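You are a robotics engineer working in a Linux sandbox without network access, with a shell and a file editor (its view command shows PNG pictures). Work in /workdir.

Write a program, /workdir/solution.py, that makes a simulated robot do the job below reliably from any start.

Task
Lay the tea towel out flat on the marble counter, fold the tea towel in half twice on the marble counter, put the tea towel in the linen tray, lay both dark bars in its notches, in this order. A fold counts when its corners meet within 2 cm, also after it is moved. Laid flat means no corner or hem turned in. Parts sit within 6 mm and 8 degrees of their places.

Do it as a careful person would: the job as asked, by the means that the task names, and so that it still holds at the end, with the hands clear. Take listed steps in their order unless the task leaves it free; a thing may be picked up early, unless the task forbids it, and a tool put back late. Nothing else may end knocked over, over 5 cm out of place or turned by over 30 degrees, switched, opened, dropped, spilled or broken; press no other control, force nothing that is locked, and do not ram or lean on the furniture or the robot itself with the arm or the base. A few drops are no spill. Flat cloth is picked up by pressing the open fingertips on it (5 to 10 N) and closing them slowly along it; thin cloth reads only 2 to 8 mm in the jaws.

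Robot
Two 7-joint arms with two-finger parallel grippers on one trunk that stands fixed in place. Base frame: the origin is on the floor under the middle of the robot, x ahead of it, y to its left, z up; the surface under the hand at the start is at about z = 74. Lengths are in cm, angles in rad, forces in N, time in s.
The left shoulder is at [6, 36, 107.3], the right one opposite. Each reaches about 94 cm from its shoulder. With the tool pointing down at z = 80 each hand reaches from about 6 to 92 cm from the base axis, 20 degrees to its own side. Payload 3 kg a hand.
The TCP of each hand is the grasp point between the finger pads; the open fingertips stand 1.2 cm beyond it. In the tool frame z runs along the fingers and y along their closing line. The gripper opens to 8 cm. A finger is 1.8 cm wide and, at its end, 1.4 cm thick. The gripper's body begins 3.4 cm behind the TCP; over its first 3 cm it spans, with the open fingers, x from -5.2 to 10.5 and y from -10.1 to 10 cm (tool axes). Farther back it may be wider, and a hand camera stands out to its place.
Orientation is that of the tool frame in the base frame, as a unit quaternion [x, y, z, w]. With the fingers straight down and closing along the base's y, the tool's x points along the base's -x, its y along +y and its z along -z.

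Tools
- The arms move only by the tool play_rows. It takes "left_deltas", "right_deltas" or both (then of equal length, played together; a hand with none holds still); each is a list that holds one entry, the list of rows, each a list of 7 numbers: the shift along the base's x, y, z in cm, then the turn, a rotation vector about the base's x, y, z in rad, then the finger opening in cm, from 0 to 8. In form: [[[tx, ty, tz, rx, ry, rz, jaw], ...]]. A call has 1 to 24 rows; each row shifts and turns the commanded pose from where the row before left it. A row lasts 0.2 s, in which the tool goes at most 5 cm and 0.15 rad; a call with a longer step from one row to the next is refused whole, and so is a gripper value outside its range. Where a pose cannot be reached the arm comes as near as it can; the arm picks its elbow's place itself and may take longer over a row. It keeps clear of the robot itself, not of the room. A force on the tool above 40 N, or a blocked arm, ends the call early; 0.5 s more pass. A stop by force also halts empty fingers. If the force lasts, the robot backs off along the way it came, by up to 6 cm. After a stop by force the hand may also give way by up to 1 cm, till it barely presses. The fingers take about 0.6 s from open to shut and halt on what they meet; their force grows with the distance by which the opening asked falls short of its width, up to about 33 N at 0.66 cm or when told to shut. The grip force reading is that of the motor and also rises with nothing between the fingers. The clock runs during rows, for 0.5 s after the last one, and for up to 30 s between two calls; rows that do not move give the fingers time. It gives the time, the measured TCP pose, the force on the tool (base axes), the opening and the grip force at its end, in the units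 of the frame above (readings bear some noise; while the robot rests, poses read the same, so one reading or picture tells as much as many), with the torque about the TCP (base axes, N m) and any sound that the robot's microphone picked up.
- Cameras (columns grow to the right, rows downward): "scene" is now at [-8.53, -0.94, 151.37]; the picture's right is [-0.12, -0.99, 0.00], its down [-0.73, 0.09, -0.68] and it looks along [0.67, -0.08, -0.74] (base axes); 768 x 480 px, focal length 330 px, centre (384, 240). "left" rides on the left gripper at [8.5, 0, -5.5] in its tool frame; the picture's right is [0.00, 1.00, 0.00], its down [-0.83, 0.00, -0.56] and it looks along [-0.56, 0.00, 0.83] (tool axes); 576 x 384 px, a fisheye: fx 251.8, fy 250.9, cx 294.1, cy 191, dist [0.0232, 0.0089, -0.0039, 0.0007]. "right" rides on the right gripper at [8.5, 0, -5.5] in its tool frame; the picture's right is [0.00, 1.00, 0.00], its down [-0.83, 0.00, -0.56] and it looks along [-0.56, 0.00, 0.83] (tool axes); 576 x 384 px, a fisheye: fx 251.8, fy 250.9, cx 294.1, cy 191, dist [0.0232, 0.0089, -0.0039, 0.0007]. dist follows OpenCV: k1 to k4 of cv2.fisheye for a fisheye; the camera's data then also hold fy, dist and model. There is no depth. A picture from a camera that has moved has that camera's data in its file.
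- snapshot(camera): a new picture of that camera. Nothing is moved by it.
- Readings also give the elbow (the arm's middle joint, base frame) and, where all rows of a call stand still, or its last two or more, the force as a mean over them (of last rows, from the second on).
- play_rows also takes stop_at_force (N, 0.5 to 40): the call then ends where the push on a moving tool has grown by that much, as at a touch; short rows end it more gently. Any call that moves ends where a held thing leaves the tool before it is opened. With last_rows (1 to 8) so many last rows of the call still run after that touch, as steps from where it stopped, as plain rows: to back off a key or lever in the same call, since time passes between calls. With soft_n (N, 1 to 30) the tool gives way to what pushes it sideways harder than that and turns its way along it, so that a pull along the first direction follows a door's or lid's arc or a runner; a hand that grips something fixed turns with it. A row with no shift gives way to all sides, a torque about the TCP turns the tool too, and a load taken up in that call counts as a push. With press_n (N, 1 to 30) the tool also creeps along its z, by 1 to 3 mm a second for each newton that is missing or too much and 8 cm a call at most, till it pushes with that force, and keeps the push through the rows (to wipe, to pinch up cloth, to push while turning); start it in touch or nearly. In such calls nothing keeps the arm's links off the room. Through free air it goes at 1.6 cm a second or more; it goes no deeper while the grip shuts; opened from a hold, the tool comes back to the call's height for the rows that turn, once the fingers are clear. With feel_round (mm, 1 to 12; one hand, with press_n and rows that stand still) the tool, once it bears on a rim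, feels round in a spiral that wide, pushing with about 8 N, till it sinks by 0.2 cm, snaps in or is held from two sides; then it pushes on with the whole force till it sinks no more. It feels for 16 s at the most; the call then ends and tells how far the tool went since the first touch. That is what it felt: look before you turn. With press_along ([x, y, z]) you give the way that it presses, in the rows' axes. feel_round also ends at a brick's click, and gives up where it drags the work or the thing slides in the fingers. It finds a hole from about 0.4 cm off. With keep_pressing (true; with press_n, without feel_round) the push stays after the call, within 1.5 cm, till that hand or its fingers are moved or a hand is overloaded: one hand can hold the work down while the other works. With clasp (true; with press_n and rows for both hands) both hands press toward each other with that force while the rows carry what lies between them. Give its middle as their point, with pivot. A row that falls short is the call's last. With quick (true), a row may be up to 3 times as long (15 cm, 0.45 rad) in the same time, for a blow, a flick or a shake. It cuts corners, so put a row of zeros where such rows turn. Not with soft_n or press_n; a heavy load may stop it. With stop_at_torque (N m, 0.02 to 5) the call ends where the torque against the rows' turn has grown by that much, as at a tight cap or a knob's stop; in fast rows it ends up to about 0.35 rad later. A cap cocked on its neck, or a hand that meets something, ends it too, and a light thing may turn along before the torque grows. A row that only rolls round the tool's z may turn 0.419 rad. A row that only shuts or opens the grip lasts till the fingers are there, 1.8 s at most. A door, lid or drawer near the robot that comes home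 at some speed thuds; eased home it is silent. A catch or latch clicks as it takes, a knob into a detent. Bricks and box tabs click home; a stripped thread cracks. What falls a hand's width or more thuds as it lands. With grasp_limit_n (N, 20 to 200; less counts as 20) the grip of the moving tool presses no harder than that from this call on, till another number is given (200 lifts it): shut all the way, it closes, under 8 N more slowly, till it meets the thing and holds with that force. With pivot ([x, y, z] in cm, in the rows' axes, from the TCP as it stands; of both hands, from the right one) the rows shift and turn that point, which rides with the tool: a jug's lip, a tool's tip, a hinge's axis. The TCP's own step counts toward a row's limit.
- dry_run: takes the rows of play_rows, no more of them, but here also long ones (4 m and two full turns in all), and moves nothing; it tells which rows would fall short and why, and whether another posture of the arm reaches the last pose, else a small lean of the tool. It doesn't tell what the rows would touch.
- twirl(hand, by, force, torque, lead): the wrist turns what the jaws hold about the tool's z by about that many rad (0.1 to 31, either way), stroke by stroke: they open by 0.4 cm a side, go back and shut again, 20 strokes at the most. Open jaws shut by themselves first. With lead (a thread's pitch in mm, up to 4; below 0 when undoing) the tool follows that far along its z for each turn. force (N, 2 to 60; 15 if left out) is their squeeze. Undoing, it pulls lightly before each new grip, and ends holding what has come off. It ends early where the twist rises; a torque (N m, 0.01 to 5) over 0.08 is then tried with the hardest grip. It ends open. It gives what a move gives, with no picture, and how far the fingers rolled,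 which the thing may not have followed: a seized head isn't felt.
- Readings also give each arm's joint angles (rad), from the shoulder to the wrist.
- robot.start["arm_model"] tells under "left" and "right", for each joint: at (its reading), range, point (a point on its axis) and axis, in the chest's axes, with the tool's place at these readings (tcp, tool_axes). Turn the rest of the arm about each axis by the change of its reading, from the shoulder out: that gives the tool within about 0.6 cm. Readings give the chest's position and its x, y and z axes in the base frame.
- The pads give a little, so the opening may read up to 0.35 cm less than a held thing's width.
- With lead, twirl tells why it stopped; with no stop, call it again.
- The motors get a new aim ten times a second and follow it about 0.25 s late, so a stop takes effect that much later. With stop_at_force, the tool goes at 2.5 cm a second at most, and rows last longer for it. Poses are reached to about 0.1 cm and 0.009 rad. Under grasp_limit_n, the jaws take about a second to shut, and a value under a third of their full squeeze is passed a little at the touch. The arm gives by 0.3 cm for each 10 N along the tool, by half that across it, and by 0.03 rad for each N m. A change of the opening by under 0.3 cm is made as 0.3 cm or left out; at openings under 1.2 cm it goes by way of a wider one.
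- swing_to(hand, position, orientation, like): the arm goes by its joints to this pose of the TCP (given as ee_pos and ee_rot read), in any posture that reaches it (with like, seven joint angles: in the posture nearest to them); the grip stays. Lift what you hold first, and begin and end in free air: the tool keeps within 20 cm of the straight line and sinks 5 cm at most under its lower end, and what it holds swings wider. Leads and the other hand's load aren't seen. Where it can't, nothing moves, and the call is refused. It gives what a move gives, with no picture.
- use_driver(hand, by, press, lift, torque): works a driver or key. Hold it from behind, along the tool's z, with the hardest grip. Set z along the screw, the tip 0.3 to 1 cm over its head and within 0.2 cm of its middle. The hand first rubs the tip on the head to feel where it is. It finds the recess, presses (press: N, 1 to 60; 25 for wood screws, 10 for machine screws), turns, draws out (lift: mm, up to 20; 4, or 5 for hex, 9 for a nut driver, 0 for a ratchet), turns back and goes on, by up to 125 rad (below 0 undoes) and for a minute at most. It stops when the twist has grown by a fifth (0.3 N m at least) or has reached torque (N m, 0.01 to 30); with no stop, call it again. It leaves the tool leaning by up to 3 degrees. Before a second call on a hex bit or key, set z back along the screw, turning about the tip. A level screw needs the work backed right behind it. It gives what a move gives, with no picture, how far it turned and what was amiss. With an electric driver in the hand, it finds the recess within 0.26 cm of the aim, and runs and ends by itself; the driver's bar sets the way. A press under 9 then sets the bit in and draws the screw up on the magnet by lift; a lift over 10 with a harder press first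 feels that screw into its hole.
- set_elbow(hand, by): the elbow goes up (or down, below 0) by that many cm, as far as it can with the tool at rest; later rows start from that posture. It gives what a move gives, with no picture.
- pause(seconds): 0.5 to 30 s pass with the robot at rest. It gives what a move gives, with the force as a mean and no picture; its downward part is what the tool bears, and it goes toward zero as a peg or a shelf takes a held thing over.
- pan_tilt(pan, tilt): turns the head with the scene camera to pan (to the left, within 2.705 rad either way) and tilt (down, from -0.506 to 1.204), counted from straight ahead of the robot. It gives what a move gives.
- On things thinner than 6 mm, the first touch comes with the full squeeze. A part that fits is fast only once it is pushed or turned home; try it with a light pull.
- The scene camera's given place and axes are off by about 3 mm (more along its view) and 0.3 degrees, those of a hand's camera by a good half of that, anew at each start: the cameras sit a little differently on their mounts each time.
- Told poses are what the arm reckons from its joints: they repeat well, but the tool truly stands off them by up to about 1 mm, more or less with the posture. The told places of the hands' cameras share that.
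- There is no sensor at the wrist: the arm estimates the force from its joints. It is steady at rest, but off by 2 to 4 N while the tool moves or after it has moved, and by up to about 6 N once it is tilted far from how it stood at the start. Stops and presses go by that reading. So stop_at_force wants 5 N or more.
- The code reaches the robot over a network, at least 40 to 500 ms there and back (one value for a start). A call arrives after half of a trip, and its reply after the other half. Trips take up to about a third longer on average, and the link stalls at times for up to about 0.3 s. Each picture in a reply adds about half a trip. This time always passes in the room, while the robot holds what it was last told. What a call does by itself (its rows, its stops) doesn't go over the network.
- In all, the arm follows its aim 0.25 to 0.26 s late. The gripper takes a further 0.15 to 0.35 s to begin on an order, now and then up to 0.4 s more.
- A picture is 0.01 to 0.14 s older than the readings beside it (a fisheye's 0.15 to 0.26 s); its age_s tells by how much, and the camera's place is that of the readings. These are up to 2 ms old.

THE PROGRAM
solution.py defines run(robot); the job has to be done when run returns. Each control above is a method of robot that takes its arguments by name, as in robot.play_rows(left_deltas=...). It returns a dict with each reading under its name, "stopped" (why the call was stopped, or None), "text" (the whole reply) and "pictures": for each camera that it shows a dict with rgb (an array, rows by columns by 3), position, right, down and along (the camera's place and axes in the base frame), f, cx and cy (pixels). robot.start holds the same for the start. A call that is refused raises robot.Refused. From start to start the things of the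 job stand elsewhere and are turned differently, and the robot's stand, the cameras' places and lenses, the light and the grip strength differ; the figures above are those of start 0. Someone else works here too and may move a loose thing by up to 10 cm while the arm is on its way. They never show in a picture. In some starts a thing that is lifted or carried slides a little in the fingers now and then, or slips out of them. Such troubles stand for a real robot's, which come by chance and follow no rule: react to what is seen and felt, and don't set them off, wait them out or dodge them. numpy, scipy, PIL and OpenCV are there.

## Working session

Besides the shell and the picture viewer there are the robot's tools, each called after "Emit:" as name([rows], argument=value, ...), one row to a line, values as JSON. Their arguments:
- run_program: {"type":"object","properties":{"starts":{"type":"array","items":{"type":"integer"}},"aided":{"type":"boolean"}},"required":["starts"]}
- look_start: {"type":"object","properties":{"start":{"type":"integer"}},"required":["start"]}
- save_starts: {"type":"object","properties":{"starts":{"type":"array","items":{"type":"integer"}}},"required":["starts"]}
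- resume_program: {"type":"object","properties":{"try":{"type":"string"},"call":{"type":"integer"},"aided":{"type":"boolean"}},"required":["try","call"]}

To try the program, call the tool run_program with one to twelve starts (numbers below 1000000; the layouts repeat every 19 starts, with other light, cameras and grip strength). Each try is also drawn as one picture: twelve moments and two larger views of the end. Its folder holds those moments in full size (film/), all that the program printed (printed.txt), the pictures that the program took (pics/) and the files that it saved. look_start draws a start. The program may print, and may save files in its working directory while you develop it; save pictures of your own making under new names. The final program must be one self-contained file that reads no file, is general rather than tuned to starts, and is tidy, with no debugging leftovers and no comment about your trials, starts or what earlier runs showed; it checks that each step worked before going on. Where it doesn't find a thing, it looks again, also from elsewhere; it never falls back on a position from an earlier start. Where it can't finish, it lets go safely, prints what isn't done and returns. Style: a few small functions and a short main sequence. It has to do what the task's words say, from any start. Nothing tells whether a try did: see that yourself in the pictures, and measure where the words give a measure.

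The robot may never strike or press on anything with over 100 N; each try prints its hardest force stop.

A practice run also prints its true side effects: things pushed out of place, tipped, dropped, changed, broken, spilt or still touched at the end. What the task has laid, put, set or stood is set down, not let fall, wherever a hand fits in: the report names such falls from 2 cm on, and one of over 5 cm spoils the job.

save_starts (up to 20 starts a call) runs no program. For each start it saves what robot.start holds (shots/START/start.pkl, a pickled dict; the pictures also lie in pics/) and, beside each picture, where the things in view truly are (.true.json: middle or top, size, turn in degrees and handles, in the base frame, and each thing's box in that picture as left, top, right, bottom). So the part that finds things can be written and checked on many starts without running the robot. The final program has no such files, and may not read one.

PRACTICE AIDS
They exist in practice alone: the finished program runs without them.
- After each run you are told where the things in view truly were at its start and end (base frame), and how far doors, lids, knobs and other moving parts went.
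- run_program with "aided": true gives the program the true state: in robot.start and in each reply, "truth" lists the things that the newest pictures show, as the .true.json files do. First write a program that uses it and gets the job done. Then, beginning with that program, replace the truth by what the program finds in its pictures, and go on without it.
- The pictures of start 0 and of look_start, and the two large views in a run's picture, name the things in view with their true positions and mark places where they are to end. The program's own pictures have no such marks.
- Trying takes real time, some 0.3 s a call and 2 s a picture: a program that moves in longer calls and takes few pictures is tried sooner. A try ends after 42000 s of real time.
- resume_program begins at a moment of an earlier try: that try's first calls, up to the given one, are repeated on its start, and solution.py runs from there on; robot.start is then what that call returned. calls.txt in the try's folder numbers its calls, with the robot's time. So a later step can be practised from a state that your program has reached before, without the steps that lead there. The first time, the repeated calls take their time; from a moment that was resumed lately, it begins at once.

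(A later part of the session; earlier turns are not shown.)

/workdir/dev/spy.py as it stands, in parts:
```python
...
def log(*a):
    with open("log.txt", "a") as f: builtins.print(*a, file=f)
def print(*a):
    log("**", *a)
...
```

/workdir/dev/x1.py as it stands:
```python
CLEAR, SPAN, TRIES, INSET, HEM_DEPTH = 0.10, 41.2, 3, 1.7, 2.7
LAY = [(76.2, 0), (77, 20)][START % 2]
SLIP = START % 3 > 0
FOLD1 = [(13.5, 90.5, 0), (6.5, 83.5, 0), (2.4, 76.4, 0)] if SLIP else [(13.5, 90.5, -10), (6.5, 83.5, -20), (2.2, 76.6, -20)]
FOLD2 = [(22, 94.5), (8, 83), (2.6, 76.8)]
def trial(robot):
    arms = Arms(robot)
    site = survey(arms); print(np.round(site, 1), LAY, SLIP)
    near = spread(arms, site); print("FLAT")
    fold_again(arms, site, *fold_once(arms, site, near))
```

```bash
cd /workdir; cat > dev/story.py <<'E'
import sys,re,glob,numpy as np
# one line a try: the sequence of steps with outcomes
for d in sorted(glob.glob(f'runs/{int(sys.argv[1]):03d}_start*'),key=lambda s:int(s.split('start')[1])):
    L=open(d+'/log.txt').read().split('\n'); T=None; out=[]; last=''
    for i,l in enumerate(L):
        if l.startswith('      T'): T=np.array(eval(l.split()[1])); op=l.split()[2]
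        elif l.startswith('**'):
            m=re.sub(r'np\.float64|array','',l[3:]); out.append('{'+(m[-70:] if 'Error' in m or 'Trouble' in m else m.replace('Spreading the towel again: ','')[:int(sys.argv[2]) if len(sys.argv)>2 else 45])+'}')
        elif l[:1].isdigit():
            n,t,who=l.split()[:3]
            if re.search(r'(^|>)pinch$',who) and re.search(r' o0[.\d]*',l):
                s=''
                for h,p,o in re.findall(r' ([LR])(\[[^]]*\]) F\S+ o([\d.]+)',l):
                    p=np.array(eval(p)); k=np.linalg.norm(T-p,axis=1).argmin(); s+=f'{h}c{k}({np.linalg.norm((T[k]-p)[:2]):.0f},{o})'
                out.append(f"{n}{'tip' if 'tip' in who else ''}:{s}")
            for w in ('trail','lay_diagonal','lay_flat'):
                if who.startswith(w) and not last.startswith(w): out.append({'trail':'~','lay_diagonal':'△','lay_flat':'LAY'}[w])
            if who.endswith('view>look') and last.startswith('view') and out and out[-1]=='LAY': out[-1]=f'LAY{n}={op}'
            if 'STOP' in l: out.append(f"!{n}:{l.split('STOP')[1].split(':')[-1][:32]}")
            last=who
    print(d[9:].replace('start','s'),t,' '.join(out))
E
python dev/story.py 16
```

```text
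s0 [186] {[45. 42. 82. 12.] (76.2, 0) False} 13:Lc0(3,0.64) ~ 23:Rc1(4,0.2) LAY !26: the force on the tool changed b {the hands hold a short hem} 37:Lc3(0,0.0) {the pinch caught no cloth} 47:Lc3(1,0.22) ~ 56tip:Rc2(2,0.27) △ ~ 72tip:Rc2(2,0.33) △ 84:Rc2(3,0.0) {the pinch caught no cloth} {wel is not laid flat") <run_path>.Trouble: the towel is not laid flat }
s1 [72] {[35.2 51.8 71.9 14.8] (77, 20) True} !13: the force on the tool passed it ~ 24:Rc2(7,0.18) LAY {the left hand did not get where it was sent} {ent") <run_path>.Trouble: the left hand did not get where it was sent }
s2 [109] {[40.2 46.5 79.8 12. ] (76.2, 0) True} 13:Lc0(3,0.25) ~ 23:Rc2(5,0.8) △ !24: the held thing left the tool; t {stopped in row 2 (right hand): the held thing} 36:Lc0(10,0.17)Rc2(5,0.65) LAY49=0.26 54:Lc0(8,0.0) {the pinch caught no cloth} {wel is not laid flat") <run_path>.Trouble: the towel is not laid flat }
s3 [84] {[40.2 41.2 80.6 12. ] (77, 20) False} 13:Lc0(3,0.0) {the pinch caught no cloth} 23:Lc0(3,0.2) ~ 33:Rc1(3,0.0) {the pinch caught no cloth} 44:Lc1(3,0.0) {the pinch caught no cloth} {wel is not laid flat") <run_path>.Trouble: the towel is not laid flat }
s5 [184] {[45.2 42.2 85.9 12. ] (77, 20) True} 13:Lc0(3,0.73) ~ 23:Rc2(7,0.0) {the pinch caught no cloth} 35:Lc0(9,0.73)Rc2(8,0.0) {the pinch caught no cloth} 45:Lc0(8,0.22) ~ 54tip:Rc2(3,0.25) △ ~ 71:Rc2(3,0.31) LAY {wel is not laid flat") <run_path>.Trouble: the towel is not laid flat }
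s7 [87] {[30.5 37.  72.4 11. ] (77, 20) True} 13:Lc0(4,0.24) ~ 23:Rc2(5,0.22) △ 35:Rc1(4,0.11) LAY {the left hand did not get where it was sent} {ent") <run_path>.Trouble: the left hand did not get where it was sent }
s9 [52] {[35.  52.  65.7 15. ] (77, 20) False} 13:Lc0(3,0.0) {the pinch caught no cloth} 23:Lc0(3,0.0) {the pinch caught no cloth} 33:Lc0(3,0.0) {the pinch caught no cloth} {wel is not laid flat") <run_path>.Trouble: the towel is not laid flat }
s10 [162] {[45.2 51.2 84.5 14.2] (76.2, 0) True} 13:Lc0(3,0.0) {the pinch caught no cloth} 23:Lc0(3,0.24) ~ 32tip:Rc2(5,0.24) △ 44:Rc1(3,0.62) LAY57=0.97 {FLAT} 63:Lc0(3,0.24)Rc1(3,0.22) {far {'left': ([67.84898359, 36.44092404]), 'r} 83:Lc0(8,0.86) !84: the held thing left the tool; t {>.Trouble: stopped in row 4 (left hand): the held thing left the tool }
s13 [0] {[50.2 51.  89.9 14. ] (77, 20) True} 13:Lc0(3,0.22) ~ 22tip:Rc2(5,0.3) △ ~ 38tip:Rc2(5,0.67) △ ~ 54tip:Rc2(5,0.55) △ {the second corner does not show} 71:Lc3(3,0.3) ~ 80tip:Rc1(7,0.26) △ 92:Rc2(3,0.22) LAY105=0.98 {FLAT} !111: the force on the tool passed it {far hem does not show") <run_path>.Trouble: the far hem does not show }
s15 [145] {[50.2 56.8 88.3 19.8] (77, 20) False} 13:Lc0(3,0.24) ~ 22tip:Rc2(4,0.65) △ !25: the force on the tool passed it {stopped in row 24 (right hand): the force on } 36:Lc3(3,0.19) ~ 45tip:Rc1(5,0.71) △ !48: the force on the tool passed it {stopped in row 23 (right hand): the force on } 59:Lc0(2,0.78) ~ !60: the held thing left the tool; t {stopped in row 4 (left hand): the held thing } {wel is not laid flat") <run_path>.Trouble: the towel is not laid flat }
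```

```bash
cd /workdir; f(){ grep -A$3 "^$2 \[" runs/016_start$1/log.txt | cut -c1-210; echo; }; f 1 12 3; f 13 110 3; f 15 25 1;  f 15 48 1; grep -B4 "did not get" runs/016_start7/log.txt | grep "^[0-9]" | cut -c1-170;  grep -A12 "^49 \[" runs/016_start10/log.txt | cut -c1-190 | grep -v "release>grip" | head -14; grep -A32 "^64 \[" runs/016_start10/log.txt | grep -v "corners" | cut -c1-140 | head -26
```

```text
12 [14] pinch L[47.8,37.2,76.1] F[-3,1,-2] o4.6
13 [16] pinch L[48.3,37.4,75.4] F[-2,-1,1] o2.62 STOP stopped in row 7 (left hand): the force on the tool passed its limit a
      T [[46.7,37.8,74.1],[60.8,33.1,74.1],[70.7,47.9,74.1],[62.8,39.3,79.1]] 0.21 80.5
14 [17] pinch>grip L[48.3,37.5,75.4] F[-1,0,0] o0.21

110 [269] fold_once>pinch L[52.2,35.0,76.2] F[0,1,0] o4.59 R[53.4,-6.3,76.1] F[0,-1,1] o4.59
111 [272] fold_once>pinch L[51.9,35.0,75.3] F[-1,1,4] o3.48 R[53.9,-6.2,75.4] F[0,-1,2] o2.0 STOP stopped in row 8 (left hand): the force on the tool passed its limit a
      T [[85.3,38.6,74.1],[86.3,-5.4,75.2],[53.1,-7.5,75.4],[52.1,35.1,74.1]] 0.98 75.9
112 [278] fold_once>pinch>grip L[51.8,35.0,75.4] F[1,1,5] o0.22 R[53.9,-6.2,75.4] F[-2,-1,3] o0.26

25 [55] lay_diagonal>move L[80.0,48.8,79.1] F[1,-2,0] o0.22 R[80.1,10.8,78.4] F[-3,-2,-2] o0.26 STOP stopped in row 24 (right hand): the force on the tool passed its limit
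      T [[79.7,49.0,76.7],[67.6,12.4,74.1],[77.6,12.0,74.1],[52.4,35.2,74.9]] 0.49 79.9

48 [116] lay_diagonal>move L[79.4,48.8,79.7] F[0,-1,0] o0.19 R[79.6,12.0,78.7] F[0,-4,-3] o0.37 STOP stopped in row 23 (right hand): the force on the tool passed its limit
      T [[54.0,37.5,74.1],[80.5,13.9,78.1],[75.6,20.2,74.2],[79.9,49.8,78.5]] 0.48 79.8

43 [82] lay_flat>slip_off L[30.0,31.7,77.0] F[1,0,0] o1.35 R[30.0,-9.6,77.1] F[1,-1,-1] o1.32
44 [84] lay_flat>slip_off>release>grip L[30.0,31.7,77.0] F[0,0,0] o4.05 R[30.0,-9.6,77.1] F[1,-1,-1] o4.02
45 [85] lay_flat>slip_off>release>move L[30.0,31.7,82.0] F[-1,-1,-2] o4.05 R[30.0,-9.6,83.0] F[0,0,0] o4.02
46 [86] put_down>release>grip L[30.0,31.6,82.0] F[-1,-1,-2] o4.05 R[30.0,-9.6,83.0] F[0,0,0] o4.02
47 [87] put_down>release>move L[30.0,31.6,82.0] F[0,-1,-2] o4.05 R[30.0,-9.6,86.0] F[-1,0,0] o4.02
49 [95] lay_flat>rest
      T [[84.4,36.5,109.2],[84.1,-6.5,110.5],[84.3,-7.8,77.3],[84.9,34.7,76.5]] 0.08 110.7
50 [99] lay_flat>move L[49.3,34.8,76.2] F[0,0,0] o0.24 R[49.4,-6.3,76.3] F[2,2,0] o0.22
      T [[49.2,36.3,74.9],[49.3,-6.5,76.4],[81.9,-9.8,74.1],[81.7,35.3,74.3]] 0.94 76.4
51 [104] lay_flat>slip_off>grip L[49.3,34.8,76.2] F[0,0,0] o1.32 R[49.4,-6.3,76.3] F[2,2,0] o1.32
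      T [[48.7,36.2,74.2],[49.1,-6.7,76.3],[81.9,-9.8,74.1],[81.7,35.3,74.3]] 0.96 76.3
52 [106] lay_flat>slip_off L[44.8,34.8,76.2] F[0,-1,1] o1.32 R[44.8,-6.4,76.3] F[2,0,-2] o1.32
      T [[46.8,36.1,74.1],[46.9,-7.6,75.2],[81.9,-9.8,74.1],[81.7,35.3,74.3]] 0.98 75.2
      T [[47.0,36.1,74.1],[47.4,-7.6,75.2],[81.9,-9.8,74.1],[81.7,35.3,74.3]] 0.97 75.2
54 [108] lay_flat>slip_off>release>move L[44.8,34.8,86.0] F[0,0,0] o4.03 R[44.9,-6.4,86.0] F[1,0,-1] o4.03
      T [[47.0,36.1,74.1],[47.0,-7.7,75.3],[81.9,-9.8,74.1],[81.7,35.3,74.3]] 0.97 75.3
55 [111] move R[53.2,-27.7,104.1] F[0,-1,-1] o4.03
64 [128] fold_once>move L[49.2,34.5,95.8] F[0,-3,0] o0.24 R[49.2,-6.7,95.8] F[1,4,-1] o0.22
      T [[49.1,36.5,94.5],[49.1,-7.4,96.1],[70.2,-8.6,74.1],[67.5,36.2,74.3]] 0.58 96.1
65 [129] fold_once>rest
66 [0] fold_once>look left
67 [0] fold_once>look right
** far {'left': array([67.84898359, 36.44092404]), 'right': array([70.28199553, -8.58075515])}
68 [135] fold_once>move L[65.7,34.4,76.6] F[0,-4,0] o0.24 R[67.8,-6.8,76.6] F[1,5,0] o0.22
      T [[65.5,36.5,75.4],[67.8,-7.6,76.9],[70.6,-8.9,74.1],[67.2,35.9,74.3]] 0.47 76.9
69 [0] fold_once>look left
      T [[65.5,36.4,75.4],[67.8,-7.6,76.9],[70.6,-8.9,74.1],[67.2,35.9,74.3]] 0.47 76.9
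70 [0] fold_once>look right
71 [143] fold_once>slip_off>grip L[65.7,34.3,76.8] F[0,0,-1] o1.34 R[67.9,-6.8,76.8] F[1,1,-1] o1.32
      T [[65.1,35.7,76.4],[68.4,-7.3,76.6],[70.8,-9.1,74.1],[67.2,35.8,74.3]] 0.46 77.5
72 [144] fold_once>slip_off L[70.1,34.9,76.4] F[0,-1,1] o1.34 R[72.3,-6.8,76.4] F[0,1,0] o1.32
      T [[67.1,35.8,75.1],[72.5,-8.2,74.9],[73.3,-8.1,74.1],[66.9,35.7,74.2]] 0.47 75.8
73 [146] fold_once>slip_off>release>grip L[70.1,34.8,76.4] F[1,-1,0] o4.03 R[72.4,-6.8,76.4] F[1,1,0] o4.03
      T [[66.8,35.8,74.7],[71.5,-8.1,75.2],[73.1,-8.3,74.1],[66.8,35.8,74.2]] 0.47 75.6
74 [147] fold_once>slip_off>release>move L[70.1,34.9,86.0] F[-1,-1,0] o4.03 R[72.4,-6.8,86.0] F[1,2,-2] o4.03
      T [[66.4,35.9,74.9],[70.4,-7.9,76.8],[73.1,-8.3,74.1],[66.8,35.8,74.2]] 0.47 76.8
75 [150] fold_again>move R[53.3,-27.8,104.0] F[2,0,-1] o4.03
76 [153] fold_again>view>move L[55.3,6.3,98.0] F[0,0,0] o4.03
77 [0] fold_again>view>look left
78 [155] fold_again>view>move L[55.2,28.3,98.0] F[0,-1,0] o4.03
79 [0] fold_again>view>look left
80 [156] fold_again>move L[59.1,36.1,89.9] F[-1,1,0] o4.03
81 [157] fold_again>pinch>move L[59.2,35.4,78.6] F[-1,0,0] o4.94
```

```bash
cd /workdir; ls . src dev runs; wc -l src/* dev/x1.py dev/spy.py; cat src/p0_head.py src/p1_see.py
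```

```text
.:
__pycache__
dev
pics
runs
shots
solution.py
src
start0
v

dev:
base.py
build.sh
e1.py
e10.py
e2.py
e3.py
e4.py
e5.py
e6.py
e7.py
e8.py
e9.py
pinches.py
sheet.py
spy.py
story.py
t_corner.py
tools.py
x1.py
x2.py

runs:
002_start0
003_start0
003_start1
003_start7
003_start8
004_start0
004_start1
004_start15
004_start16
004_start4
004_start7
004_start8
004_start9
005_start0
005_start12
005_start18
005_start2
005_start3
005_start6
006_start2
007_start2
008_start2
009_start2
010_start2
011_start2
012_start2
013_start2
014_start0
014_start1
014_start11
014_start13
014_start14
014_start15
014_start2
014_start3
014_start4
014_start7
014_start8
014_start9
015_start0
015_start1
015_start10
015_start15
015_start3
015_start5
015_start7
015_start8
016_start0
016_start1
016_start10
016_start13
016_start15
016_start2
016_start3
016_start5
016_start7
016_start9

src:
p0_head.py
p1_see.py
p2_things.py
p3_move.py
p4_towel.py
p5_fold.py
   47 src/p0_head.py
  150 src/p1_see.py
  109 src/p2_things.py
  146 src/p3_move.py
  196 src/p4_towel.py
   44 src/p5_fold.py
   10 dev/x1.py
   45 dev/spy.py
  747 total
"""Spread a tea towel, fold it twice, put it in the linen tray and lay two bars across it.

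Lengths are in cm and angles in degrees, in the robot's base frame.
"""
from collections import namedtuple
from itertools import permutations, product

import cv2
import numpy as np
from scipy import ndimage
from scipy.optimize import least_squares, minimize
from scipy.spatial.transform import Rotation

TOP = 74.0                      # height of the counter
TOUCH = 75.4                    # TCP height with the fingertips on cloth
LONG, SHORT = 45.0, 35.0        # the towel's sides
STRIPE = 1.765                  # width of its stripes
TRAY = (28.0, 22.8)             # outer size of the tray
RIM, END_WALL = 78.6, 77.3      # heights of its notched walls and of its end walls
NOTCH = 6.0                     # the notches lie this far from its middle
BAR = (24.4, 1.6)               # length and thickness of a bar
HANDS = ("left", "right")
SHOULDER = {"left": np.array([6, 36, 107.3]), "right": np.array([6, -36, 107.3])}
MID_YAW = {"left": -65, "right": 35}    # the middle of each wrist's turning range
DOWN = Rotation.from_quat([0, 1, 0, 0])


class Trouble(Exception):
    """A step did not work out."""


def unit(v):
    return np.asarray(v, float) / np.linalg.norm(v)


def way(angle):
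    return np.array([np.cos(np.radians(angle)), np.sin(np.radians(angle))])


def heading(v):
    return np.degrees(np.arctan2(v[1], v[0]))


def left_of(v):
    return np.array([-v[1], v[0]])


# ---------------------------------------------------------------- seeing

def project(pic, points):
    """Pixel columns and rows of base-frame points."""
    d = points - np.asarray(pic["position"])
    x, y, z = d @ pic["right"], d @ pic["down"], d @ pic["along"]
    r = np.maximum(np.hypot(x, y), 1e-9)
    t = np.arctan2(r, z)
    if "dist" in pic:
        t = t * (1 + sum(k * t ** (2 * i + 2) for i, k in enumerate(pic["dist"])))
    else:
        t = np.tan(np.minimum(t, 1.5))
    return pic["cx"] + pic["f"] * t * x / r, pic["cy"] + pic.get("fy", pic["f"]) * t * y / r


def marble_white(rgb):
    """The log colour of the marble: the brightest large part of a picture."""
    rgb = cv2.blur(rgb.astype("f"), (5, 5))[:260].reshape(-1, 3)
    rgb = rgb[rgb.max(1) < 250]
    least = rgb.min(1)
    return np.log(np.median(rgb[least > np.percentile(least, 88)], 0) + 2)


def balanced(pic, white):
    """The picture with its log colours against the marble's."""
    return {**pic, "log": (np.log(cv2.GaussianBlur(pic["rgb"].astype("f"), (0, 0), 0.6) + 2) - white).astype("f")}


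def colours(pic, points):
    """Brightness, redness and yellowness at a grid of points, and which of them are in view."""
    u, v = project(pic, points)
    r, g, b = np.moveaxis(cv2.remap(pic["log"], u.astype("f"), v.astype("f"), cv2.INTER_LINEAR), -1, 0)
    rows, cols = pic["log"].shape[:2]
    seen = (u > 1) & (u < cols - 2) & (v > 1) & (v < rows - 2)
    if "dist" in pic:
        seen &= (np.hypot(u - pic["cx"], v - pic["cy"]) < 280) & (v < 325)
    return g, r - g, g - b, seen


class Plan:
    """A picture laid out on a level plane, with rows along x and columns along y."""

    def __init__(self, pic, low, high, z=TOP + 0.1, res=5):
        self.low, self.res = np.array(low, float), res
        self.x, self.y = np.meshgrid(*[np.arange(a, b, 1 / res) for a, b in zip(low, high)], indexing="ij")
        points = np.stack([self.x, self.y, np.full_like(self.x, z)], -1)
        self.light, self.red, self.yellow, self.seen = colours(pic, points)

    def at(self, image, points):
        return ndimage.map_coordinates(image, ((points - self.low) * self.res).T, order=1, mode="nearest")

    def points(self, mask):
        return np.stack([self.x[mask], self.y[mask]], -1)

    def grown(self, mask, width):
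        n = int(width * self.res) | 1
        return cv2.dilate(mask.astype("u1"), cv2.getStructuringElement(cv2.MORPH_ELLIPSE, (n, n))) > 0

    def opened(self, mask, width):
        return self.grown(~self.grown(~mask, width), width)

    def closed(self, mask, width):
        return ~self.opened(~mask, width)


def largest(mask):
    labels, count = ndimage.label(mask)
    return labels == 1 + np.argmax(np.bincount(labels.ravel(), minlength=2)[1:]) if count else mask


class Cloth(Plan):
    """A plan of the towel: tone runs from 0 (no cloth) to 1 (red check), mask is its outline."""

    def __init__(self, pic, counter, z=TOP + 0.1):
        super().__init__(pic, (counter.front - 10, counter.left - 80), (counter.front + 50, counter.left + 6), z)
        beside = (self.x < counter.front + 0.3) | (self.y > counter.left - 0.3)
        checks = self.opened((self.red > 0.55) & (self.yellow < 0.25) & self.seen & ~beside, 0.5)
        near = self.grown(largest(self.grown(checks, 5)), 4.5)
        tint = self.red + 0.8 * self.yellow
        marble = (self.seen & ~near & ~beside & (np.abs(tint) < 0.15) & (self.light > -1.2)).astype("f")
        spread = lambda image: cv2.GaussianBlur(image, (0, 0), 4 * self.res)
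        tint = tint - spread(tint * marble) / (spread(marble) + 1e-4)
        self.tone = (np.log1p(np.clip(tint, 0, 1) / 0.1) / np.log1p(10)).astype("f")
        other = ((self.yellow > np.where(beside, 0.12, 0.25)) | beside & (self.light < -0.8)) & (self.red < 0.7)
        self.tone[~self.seen | ~near | self.opened(other, 0.5)] = 0
        self.mask = ndimage.binary_fill_holes(largest(self.opened(self.closed(self.tone > 0.36, 2.4), 1.0)))


def check_pattern(p, q, reds, firsts=(1.32, 1.615)):
    """The tone at p along the long hem and q along the short hem from a corner.

    reds tells for both hems whether the first stripe across them is a red one.
    """
    a, b = [0.5 + (0.5 - red) * np.tanh(2.7 * np.sin(np.pi * (np.maximum(s, 0.5) - first) / STRIPE))
            for s, red, first in zip((p, q), reds, firsts)]
    inside = (1 + np.tanh(p / 0.2)) * (1 + np.tanh(q / 0.2)) / 4
    return inside * np.minimum(0.22 + 0.3 * (a + b) + 0.4 * a * b, 1)


def corner_weight(p, q):
    """How much each spot round a corner counts: most of all the bare marble next to it."""
    edge = np.minimum(p, q)
    weight = (edge > -2) * (np.maximum(p, q) < 5.2) * np.exp(-(p * p + q * q) / 25) * np.where(edge < -0.3, 2, 1)
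    return weight / weight.sum()


Corner = namedtuple("Corner", "at long short reds misfit")


def fit_corner(cloth, at, long, short, reds):
    """Refine a corner's place and the directions of its hems against the check pattern."""
    p, q = np.mgrid[-1.9:5.2:0.25, -1.9:5.2:0.25].reshape(2, -1)
    model, weight = check_pattern(p, q, reds), corner_weight(p, q)
    spots = lambda s: s[:2] + np.outer(p, s[2:4]) + np.outer(q, s[4:])

    def residual(s):
        error = cloth.at(cloth.tone, spots(s)) - model
        stretch = [np.hypot(*s[2:4]) - 1, np.hypot(*s[4:]) - 1, 0.15 * s[2:4] @ s[4:]]
        return np.r_[np.sqrt(weight) * (error - np.clip(weight @ error, -0.1, 0.1)), 0.3 * np.array(stretch)]

    s = least_squares(residual, np.r_[at, long, short], x_scale=[1, 1, .2, .2, .2, .2], max_nfev=25).x
    unseen = weight @ (1 - cloth.at(cloth.seen.astype("f"), spots(s)))
    return Corner(s[:2], unit(s[2:4]), unit(s[4:]), reds, np.linalg.norm(residual(s)) + 0.3 * unseen)


def find_corners(cloth, limit=0.2):
    """The towel's corners that lie open on the marble, the clearest first."""
    offsets = np.moveaxis(np.mgrid[-7:7.01:2 / cloth.res, -7:7.01:2 / cloth.res], 0, -1)
    small = cv2.GaussianBlur(cloth.tone, (0, 0), 1)[::2, ::2]
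    blur = lambda image, kernel: cv2.filter2D(image, -1, kernel.astype("f"), borderType=cv2.BORDER_CONSTANT)
    hems = [np.array([way(a), way(a + span)]) for a in range(0, 360, 10) for span in (78, 98)]
    fits = []
    for reds in product((0, 1), repeat=2):
        errors = []
        for hem in hems:
            p, q = np.moveaxis(offsets @ np.linalg.inv(hem), -1, 0)
            model, weight = check_pattern(p, q, reds, (1.47, 1.47)), corner_weight(p, q)
            errors.append(blur(small ** 2, weight) - 2 * blur(small, weight * model) + (weight * model ** 2).sum())
        error, best = np.min(errors, 0), np.argmin(errors, 0)
        dips = np.argwhere((error == ndimage.minimum_filter(error, 5)) & (error < 0.035))
        for dip in sorted(dips, key=lambda d: error[tuple(d)])[:4]:
            at, (u, v) = cloth.low + dip * 2 / cloth.res, hems[best[tuple(dip)]]
            fits += [fit_corner(cloth, at, u, v, reds), fit_corner(cloth, at, v, u, reds[::-1])]
    corners = []
    for fit in sorted(fits, key=lambda c: c.misfit):
        if fit.misfit < limit and all(np.linalg.norm(fit.at - c.at) > 4 for c in corners):
            corners.append(fit)
    return corners
```

```bash
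cd /workdir; cat src/p2_things.py src/p3_move.py
```

```text
Counter = namedtuple("Counter", "front left")
Pose = namedtuple("Pose", "at angle")


def commonest(values, within=0.7):
    """The value round which most of the values gather."""
    values = np.asarray(values)
    close = np.abs(values[:, None] - values) < within
    return float(np.median(values[close[close.sum(1).argmax()]]))


def find_counter(pic):
    """The front and left edges of the marble."""
    plan = Plan(pic, (20, -80), (100, 80), TOP, res=4)
    pale = (np.abs(plan.red) < 0.13) & (np.abs(plan.yellow) < 0.1) & (plan.light > -0.85) & plan.seen
    marble = largest(plan.opened(plan.closed(pale, 0.8), 4))
    if marble.sum() < 1200 * plan.res ** 2:
        return None
    front = commonest(plan.x[marble.argmax(0), 0][marble.any(0)])
    rows = marble.any(1) & (plan.x[:, 0] < front + 30)
    return Counter(front, commonest(plan.y[0, -1 - marble[:, ::-1].argmax(1)][rows]))


def find_card(pics, counter):
    """Points along the foot of the printed card at the back, from the plane in which two views of its print agree."""
    across, up = np.meshgrid(np.arange(-40, 40, 0.7), np.arange(0, 18, 0.7))

    def card(s):
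        foot = np.array([s[0], counter.left - 45]) + across[..., None] * way(90 + s[1])
        return np.dstack([foot + (up * np.sin(np.radians(s[2])))[..., None] * way(s[1]),
                          TOP + up * np.cos(np.radians(s[2]))])

    def prints(s):
        views = [colours(pic, card(s)) for pic in pics]
        return [np.clip(-red - yellow - 0.2, 0, 0.4) * views[0][3] * views[1][3] for _, red, yellow, _ in views]

    def discord(s):
        a, b = prints(s)
        return -(a * b).sum() / np.sqrt((a * a).sum() * (b * b).sum() + 1)

    guess = min(product(counter.front + np.arange(28, 56, 1.5), range(-24, 25, 6), (10, 25)), key=discord)
    best = minimize(discord, guess, method="Nelder-Mead", options={"initial_simplex": guess + np.eye(4, 3) * (1, 4, 6)})
    if best.fun > -0.6:
        return []
    printed = across[np.minimum(*prints(best.x)) > 0.1]
    return card(best.x)[0, (across[0] > printed.min() - 5) & (across[0] < printed.max() + 5), :2]


def woodiness(red, yellow):
    return np.clip((np.minimum(yellow - 0.1, 2 * red + 0.1)) / 0.35, 0, 1)


def find_tray(pic, counter):
    """The rough pose of the tray, with its angle along the notched walls."""
    plan = Plan(pic, (counter.front, counter.left - 115), (counter.front + 59, counter.left - 50), TOP + 3, res=3)
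    wood = plan.opened(plan.closed((woodiness(plan.red, plan.yellow) > 0.6) & plan.seen, 1.5), 0.5)
    labels, count = ndimage.label(wood)
    for k in range(count):
        at, size, angle = cv2.minAreaRect(plan.points(labels == k + 1).astype("f"))
        if abs(max(size) - TRAY[0]) < 4.5 and abs(min(size) - TRAY[1]) < 4.5:
            return Pose(np.array(at), (angle + 90 * (size[1] > size[0]) + 90) % 180 - 90)
    return None


def fit_tray(pic, rough):
    """The exact pose of the tray, from its outline as seen from above it."""
    along, out = np.meshgrid(np.linspace(-0.45, 0.45, 31), np.arange(-0.5, 0.9, 0.1))
    ends = [np.dstack([s * (TRAY[0] / 2 + out), along * TRAY[1], 0 * out + END_WALL]) for s in (-1, 1)]
    sides = [np.dstack([along * TRAY[0], s * (TRAY[1] / 2 + out), 0 * out + RIM]) for s in (-1, 1)]
    outline, inside = np.vstack(ends + sides), np.vstack([0.5 - 0.5 * np.tanh(out / 0.15)] * 4)

    def misfit(s):
        points = outline @ Rotation.from_euler("z", s[2], degrees=True).as_matrix().T + [s[0], s[1], 0]
        _, red, yellow, _ = colours(pic, points)
        return np.abs(woodiness(red, yellow) - inside).mean()

    steps = np.arange(-2, 2.1, 0.5)
    guess = min((np.r_[rough.at, rough.angle] + d for d in product(steps, steps, (-3, 0, 3))), key=misfit)
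    best = minimize(misfit, guess, method="Nelder-Mead", options={"initial_simplex": guess + np.eye(4, 3) * (.3, .3, 1)})
    return Pose(best.x[:2], best.x[2]) if best.fun < 0.25 else None


def find_bars(pic, counter, z=TOP + BAR[1] / 2):
    """The poses of the dark bars whose middles are at height z."""
    plan = Plan(pic, (counter.front - 4, counter.left - 125), (counter.front + 55, counter.left - 40), z, res=4)
    dark = ((plan.red > 0.2) & (plan.red < 0.75) & (plan.yellow < 0.3) & (plan.yellow > 0.03) & (plan.light < -0.55)
            & plan.seen & (plan.x > counter.front + 0.2))
    dark = plan.opened(dark, 0.8).astype("f")
    offsets = np.moveaxis(np.mgrid[-14:14.01:1 / plan.res, -14:14.01:1 / plan.res], 0, -1)
    angles, scores = np.arange(-180, 0, 3), []
    for angle in angles:
        p, q = np.abs(offsets @ way(angle)), np.abs(offsets @ way(angle + 90))
        core, flank = (p < BAR[0] / 2) & (q < 0.7), (p < BAR[0] / 2) & (q > 1.5) & (q < 2.3)
        scores.append(cv2.filter2D(dark, -1, (core / core.sum() - 0.6 * flank / flank.sum()).astype("f")))
    score, bars = np.max(scores, 0), []
    while score.max() > 0.6:
        i, j = np.unravel_index(score.argmax(), score.shape)
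        at, u = np.array([plan.x[i, j], plan.y[i, j]]), way(angles[np.argmax([s[i, j] for s in scores])])
        p, q = [(plan.x - at[0]) * v[0] + (plan.y - at[1]) * v[1] for v in (u, left_of(u))]
        body = largest((dark > 0) & (np.abs(p) < 16) & (np.abs(q) < 1.7))
        slope, side = np.polyfit(p[body], q[body], 1)
        first, last = np.percentile(p[body], (0.5, 99.5))
        if abs(last - first - BAR[0]) < 2:
            middle = (first + last) / 2
            bars.append(Pose(at + middle * u + (side + slope * middle) * left_of(u), heading(u + slope * left_of(u))))
        score[(np.abs(p) < 16) & (np.abs(q) < 1.7)] = 0
    return bars




# ---------------------------------------------------------------- moving

def pose(at, z, yaw, lean=0.0):
    """A hand's pose: it faces the heading yaw, and its fingers lean away from the robot by lean."""
    return np.array([at[0], at[1], z, yaw, lean], float)


def raised(spot, z):
    return pose(spot, z, *spot[3:])


def wrist_turn(hand, yaw):
    """The heading as it lies within the hand's turning range."""
    return (yaw - MID_YAW[hand] + 180) % 360 - 180 + MID_YAW[hand]


Edge = namedtuple("Edge", "at along inward")


def over(hand, edge, z):
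    """The pose over a point of an edge, with the jaws across it."""
    return pose(edge.at, z, wrist_turn(hand, heading(edge.along)))


def orientation(hand, spot):
    """The tool's orientation for a pose, tipped outward where the arm is too short for it."""
    out = spot[:3] - SHOULDER[hand]
    turn = Rotation.from_euler("zy", [spot[3], -spot[4]], degrees=True) * DOWN
    tips = Rotation.from_rotvec(np.outer(np.arange(0, 1.2, 0.015), unit([out[1], -out[0], 0]))) * turn
    fingers = tips.apply([0, 0, 1])
    wrist = out - 20.7 * fingers
    along = (wrist * fingers).sum(1)
    stretch = np.hypot(along, np.linalg.norm(wrist - along[:, None] * fingers, axis=1) - 8.8)
    return tips[int(np.argmin(np.maximum(stretch, 70)))]


class Arms:
    """Both arms and the cameras."""

    def __init__(self, robot):
        self.robot, self.state = robot, dict(robot.start)
        self.jaw = {hand: self.opening(hand) * (self.opening(hand) > 2) for hand in HANDS}
        self.white = {}

    def at(self, hand):
        return np.array(self.state[hand + "_ee_pos"], float)

    def turn(self, hand):
        return Rotation.from_quat(self.state[hand + "_ee_rot"])

    def here(self, hand, z=None):
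        """The upright pose nearest to the hand's, at height z if that is given."""
        q = (self.turn(hand) * DOWN.inv()).as_quat()
        yaw = wrist_turn(hand, np.degrees(2 * np.arctan2(q[2], q[3])))
        return pose(self.at(hand), z or self.at(hand)[2], yaw)

    def opening(self, hand):
        return min(self.state[hand + "_opening"], 8.0)

    def holds(self, hand):
        return self.jaw[hand] == 0 and self.opening(hand) > 0.08

    def play(self, rows, **options):
        """Play rows for one or both hands and tell whether they were cut short."""
        reply = self.robot.play_rows(**{h + "_deltas": [np.asarray(r, float).tolist()] for h, r in rows.items()}, **options)
        self.state.update(reply)
        return bool(reply["stopped"])

    def leg(self, hand, start, turn, end, count):
        """The rows that take a hand from a pose, held at the given turn, to another."""
        extra = (turn * orientation(hand, start).inv()).as_rotvec()
        turns = Rotation.concatenate([Rotation.from_rotvec(extra * (1 - s)) * orientation(hand, start + (end - start) * s)
                                      for s in np.linspace(0, 1, count + 1)])
        shift = np.tile((end - start)[:3] / count, (count, 1))
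        return np.c_[shift, (turns[1:] * turns[:-1].inv()).as_rotvec(), np.full(count, self.jaw[hand])]

    def rows(self, paths, step):
        """The rows that take the hands through their lists of poses together."""
        rows, starts = {hand: [] for hand in paths}, {hand: (self.here(hand), self.turn(hand)) for hand in paths}
        for ends in zip(*paths.values()):
            count, excess = 1, 2
            while excess > 1:
                legs = {hand: self.leg(hand, *starts[hand], end, count) for hand, end in zip(paths, ends)}
                excess = max(np.linalg.norm(leg[:, :6].reshape(-1, 2, 3) / [[step], [0.145]], axis=2).max()
                             for leg in legs.values())
                count = int(np.ceil(count * excess))
            for hand, end in zip(paths, ends):
                rows[hand] += list(legs[hand])
                starts[hand] = end, orientation(hand, end)
        return rows

    def move(self, step=4.8, **paths):
        """Move the hands through their lists of poses, by at most step in a row."""
        rows = self.rows(paths, step)
        for first in range(0, len(rows[next(iter(rows))]), 24):
            if self.play({hand: r[first:first + 24] for hand, r in rows.items()}):
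                raise Trouble(self.state["stopped"].split(";")[0])
        for hand, path in paths.items():
            if np.linalg.norm(self.at(hand) - path[-1][:3]) > 1.5:
                raise Trouble(f"the {hand} hand did not get where it was sent")

    def feel(self, force, **paths):
        """Move slowly and tell whether a push of that force ended the move."""
        return self.play(self.rows(paths, 0.5), stop_at_force=force)

    def grip(self, width, *hands):
        self.jaw.update(dict.fromkeys(hands, width))
        self.play(dict.fromkeys(hands, [[0] * 6 + [width]]))

    def pinch(self, depth, **edges):
        """Press one finger on the cloth, depth inside an edge, and sweep the edge up against it with the other."""
        width, down, close = depth + 1.9, {}, {}
        widths = np.linspace(width, 0, round(width / 0.7) + 1)[1:]
        self.jaw.update(dict.fromkeys(edges, width))
        self.move(**{hand: [over(hand, edge._replace(at=edge.at + (depth - width / 2) * edge.inward), TOUCH + 3.1)]
                     for hand, edge in edges.items()})
        for hand, edge in edges.items():
            down[hand] = [[0, 0, -drop, *left_of(edge.inward) * -0.017, 0, width] for drop in (1.4, 1.0)]
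            close[hand] = [[0] * 6 + [width]] * 4 + [[*edge.inward * widths[-2] / 2, 0, 0, 0, 0, w] for w in widths]
        self.play(down)
        if self.play(close, press_n=7):
            self.grip(0, *edges)
        self.jaw.update(dict.fromkeys(edges, 0))
        if not all(self.holds(hand) for hand in edges):
            raise Trouble("the pinch caught no cloth")

    def release(self, width, *hands, z=86):
        self.grip(width, *hands)
        self.move(**{hand: [self.here(hand, max(z, self.at(hand)[2]))] for hand in hands})

    def slip_off(self, onward, *hands):
        """Loosen the fingers and draw them off the hem, so that it runs out flat behind them."""
        self.grip(1.3, *hands)
        self.play(dict.fromkeys(hands, [[*np.multiply(onward, 0.9), 0, 0, 0, 0, 1.3]] * 5))
        self.release(4, *hands)

    def rest(self, seconds):
        self.state.update(self.robot.pause(seconds=seconds))

    def look(self, camera):
        pic = self.robot.snapshot(camera=camera)["pictures"][camera]
        if camera not in self.white:
            self.white[camera] = marble_white(pic["rgb"])
        return balanced(pic, self.white[camera])
```

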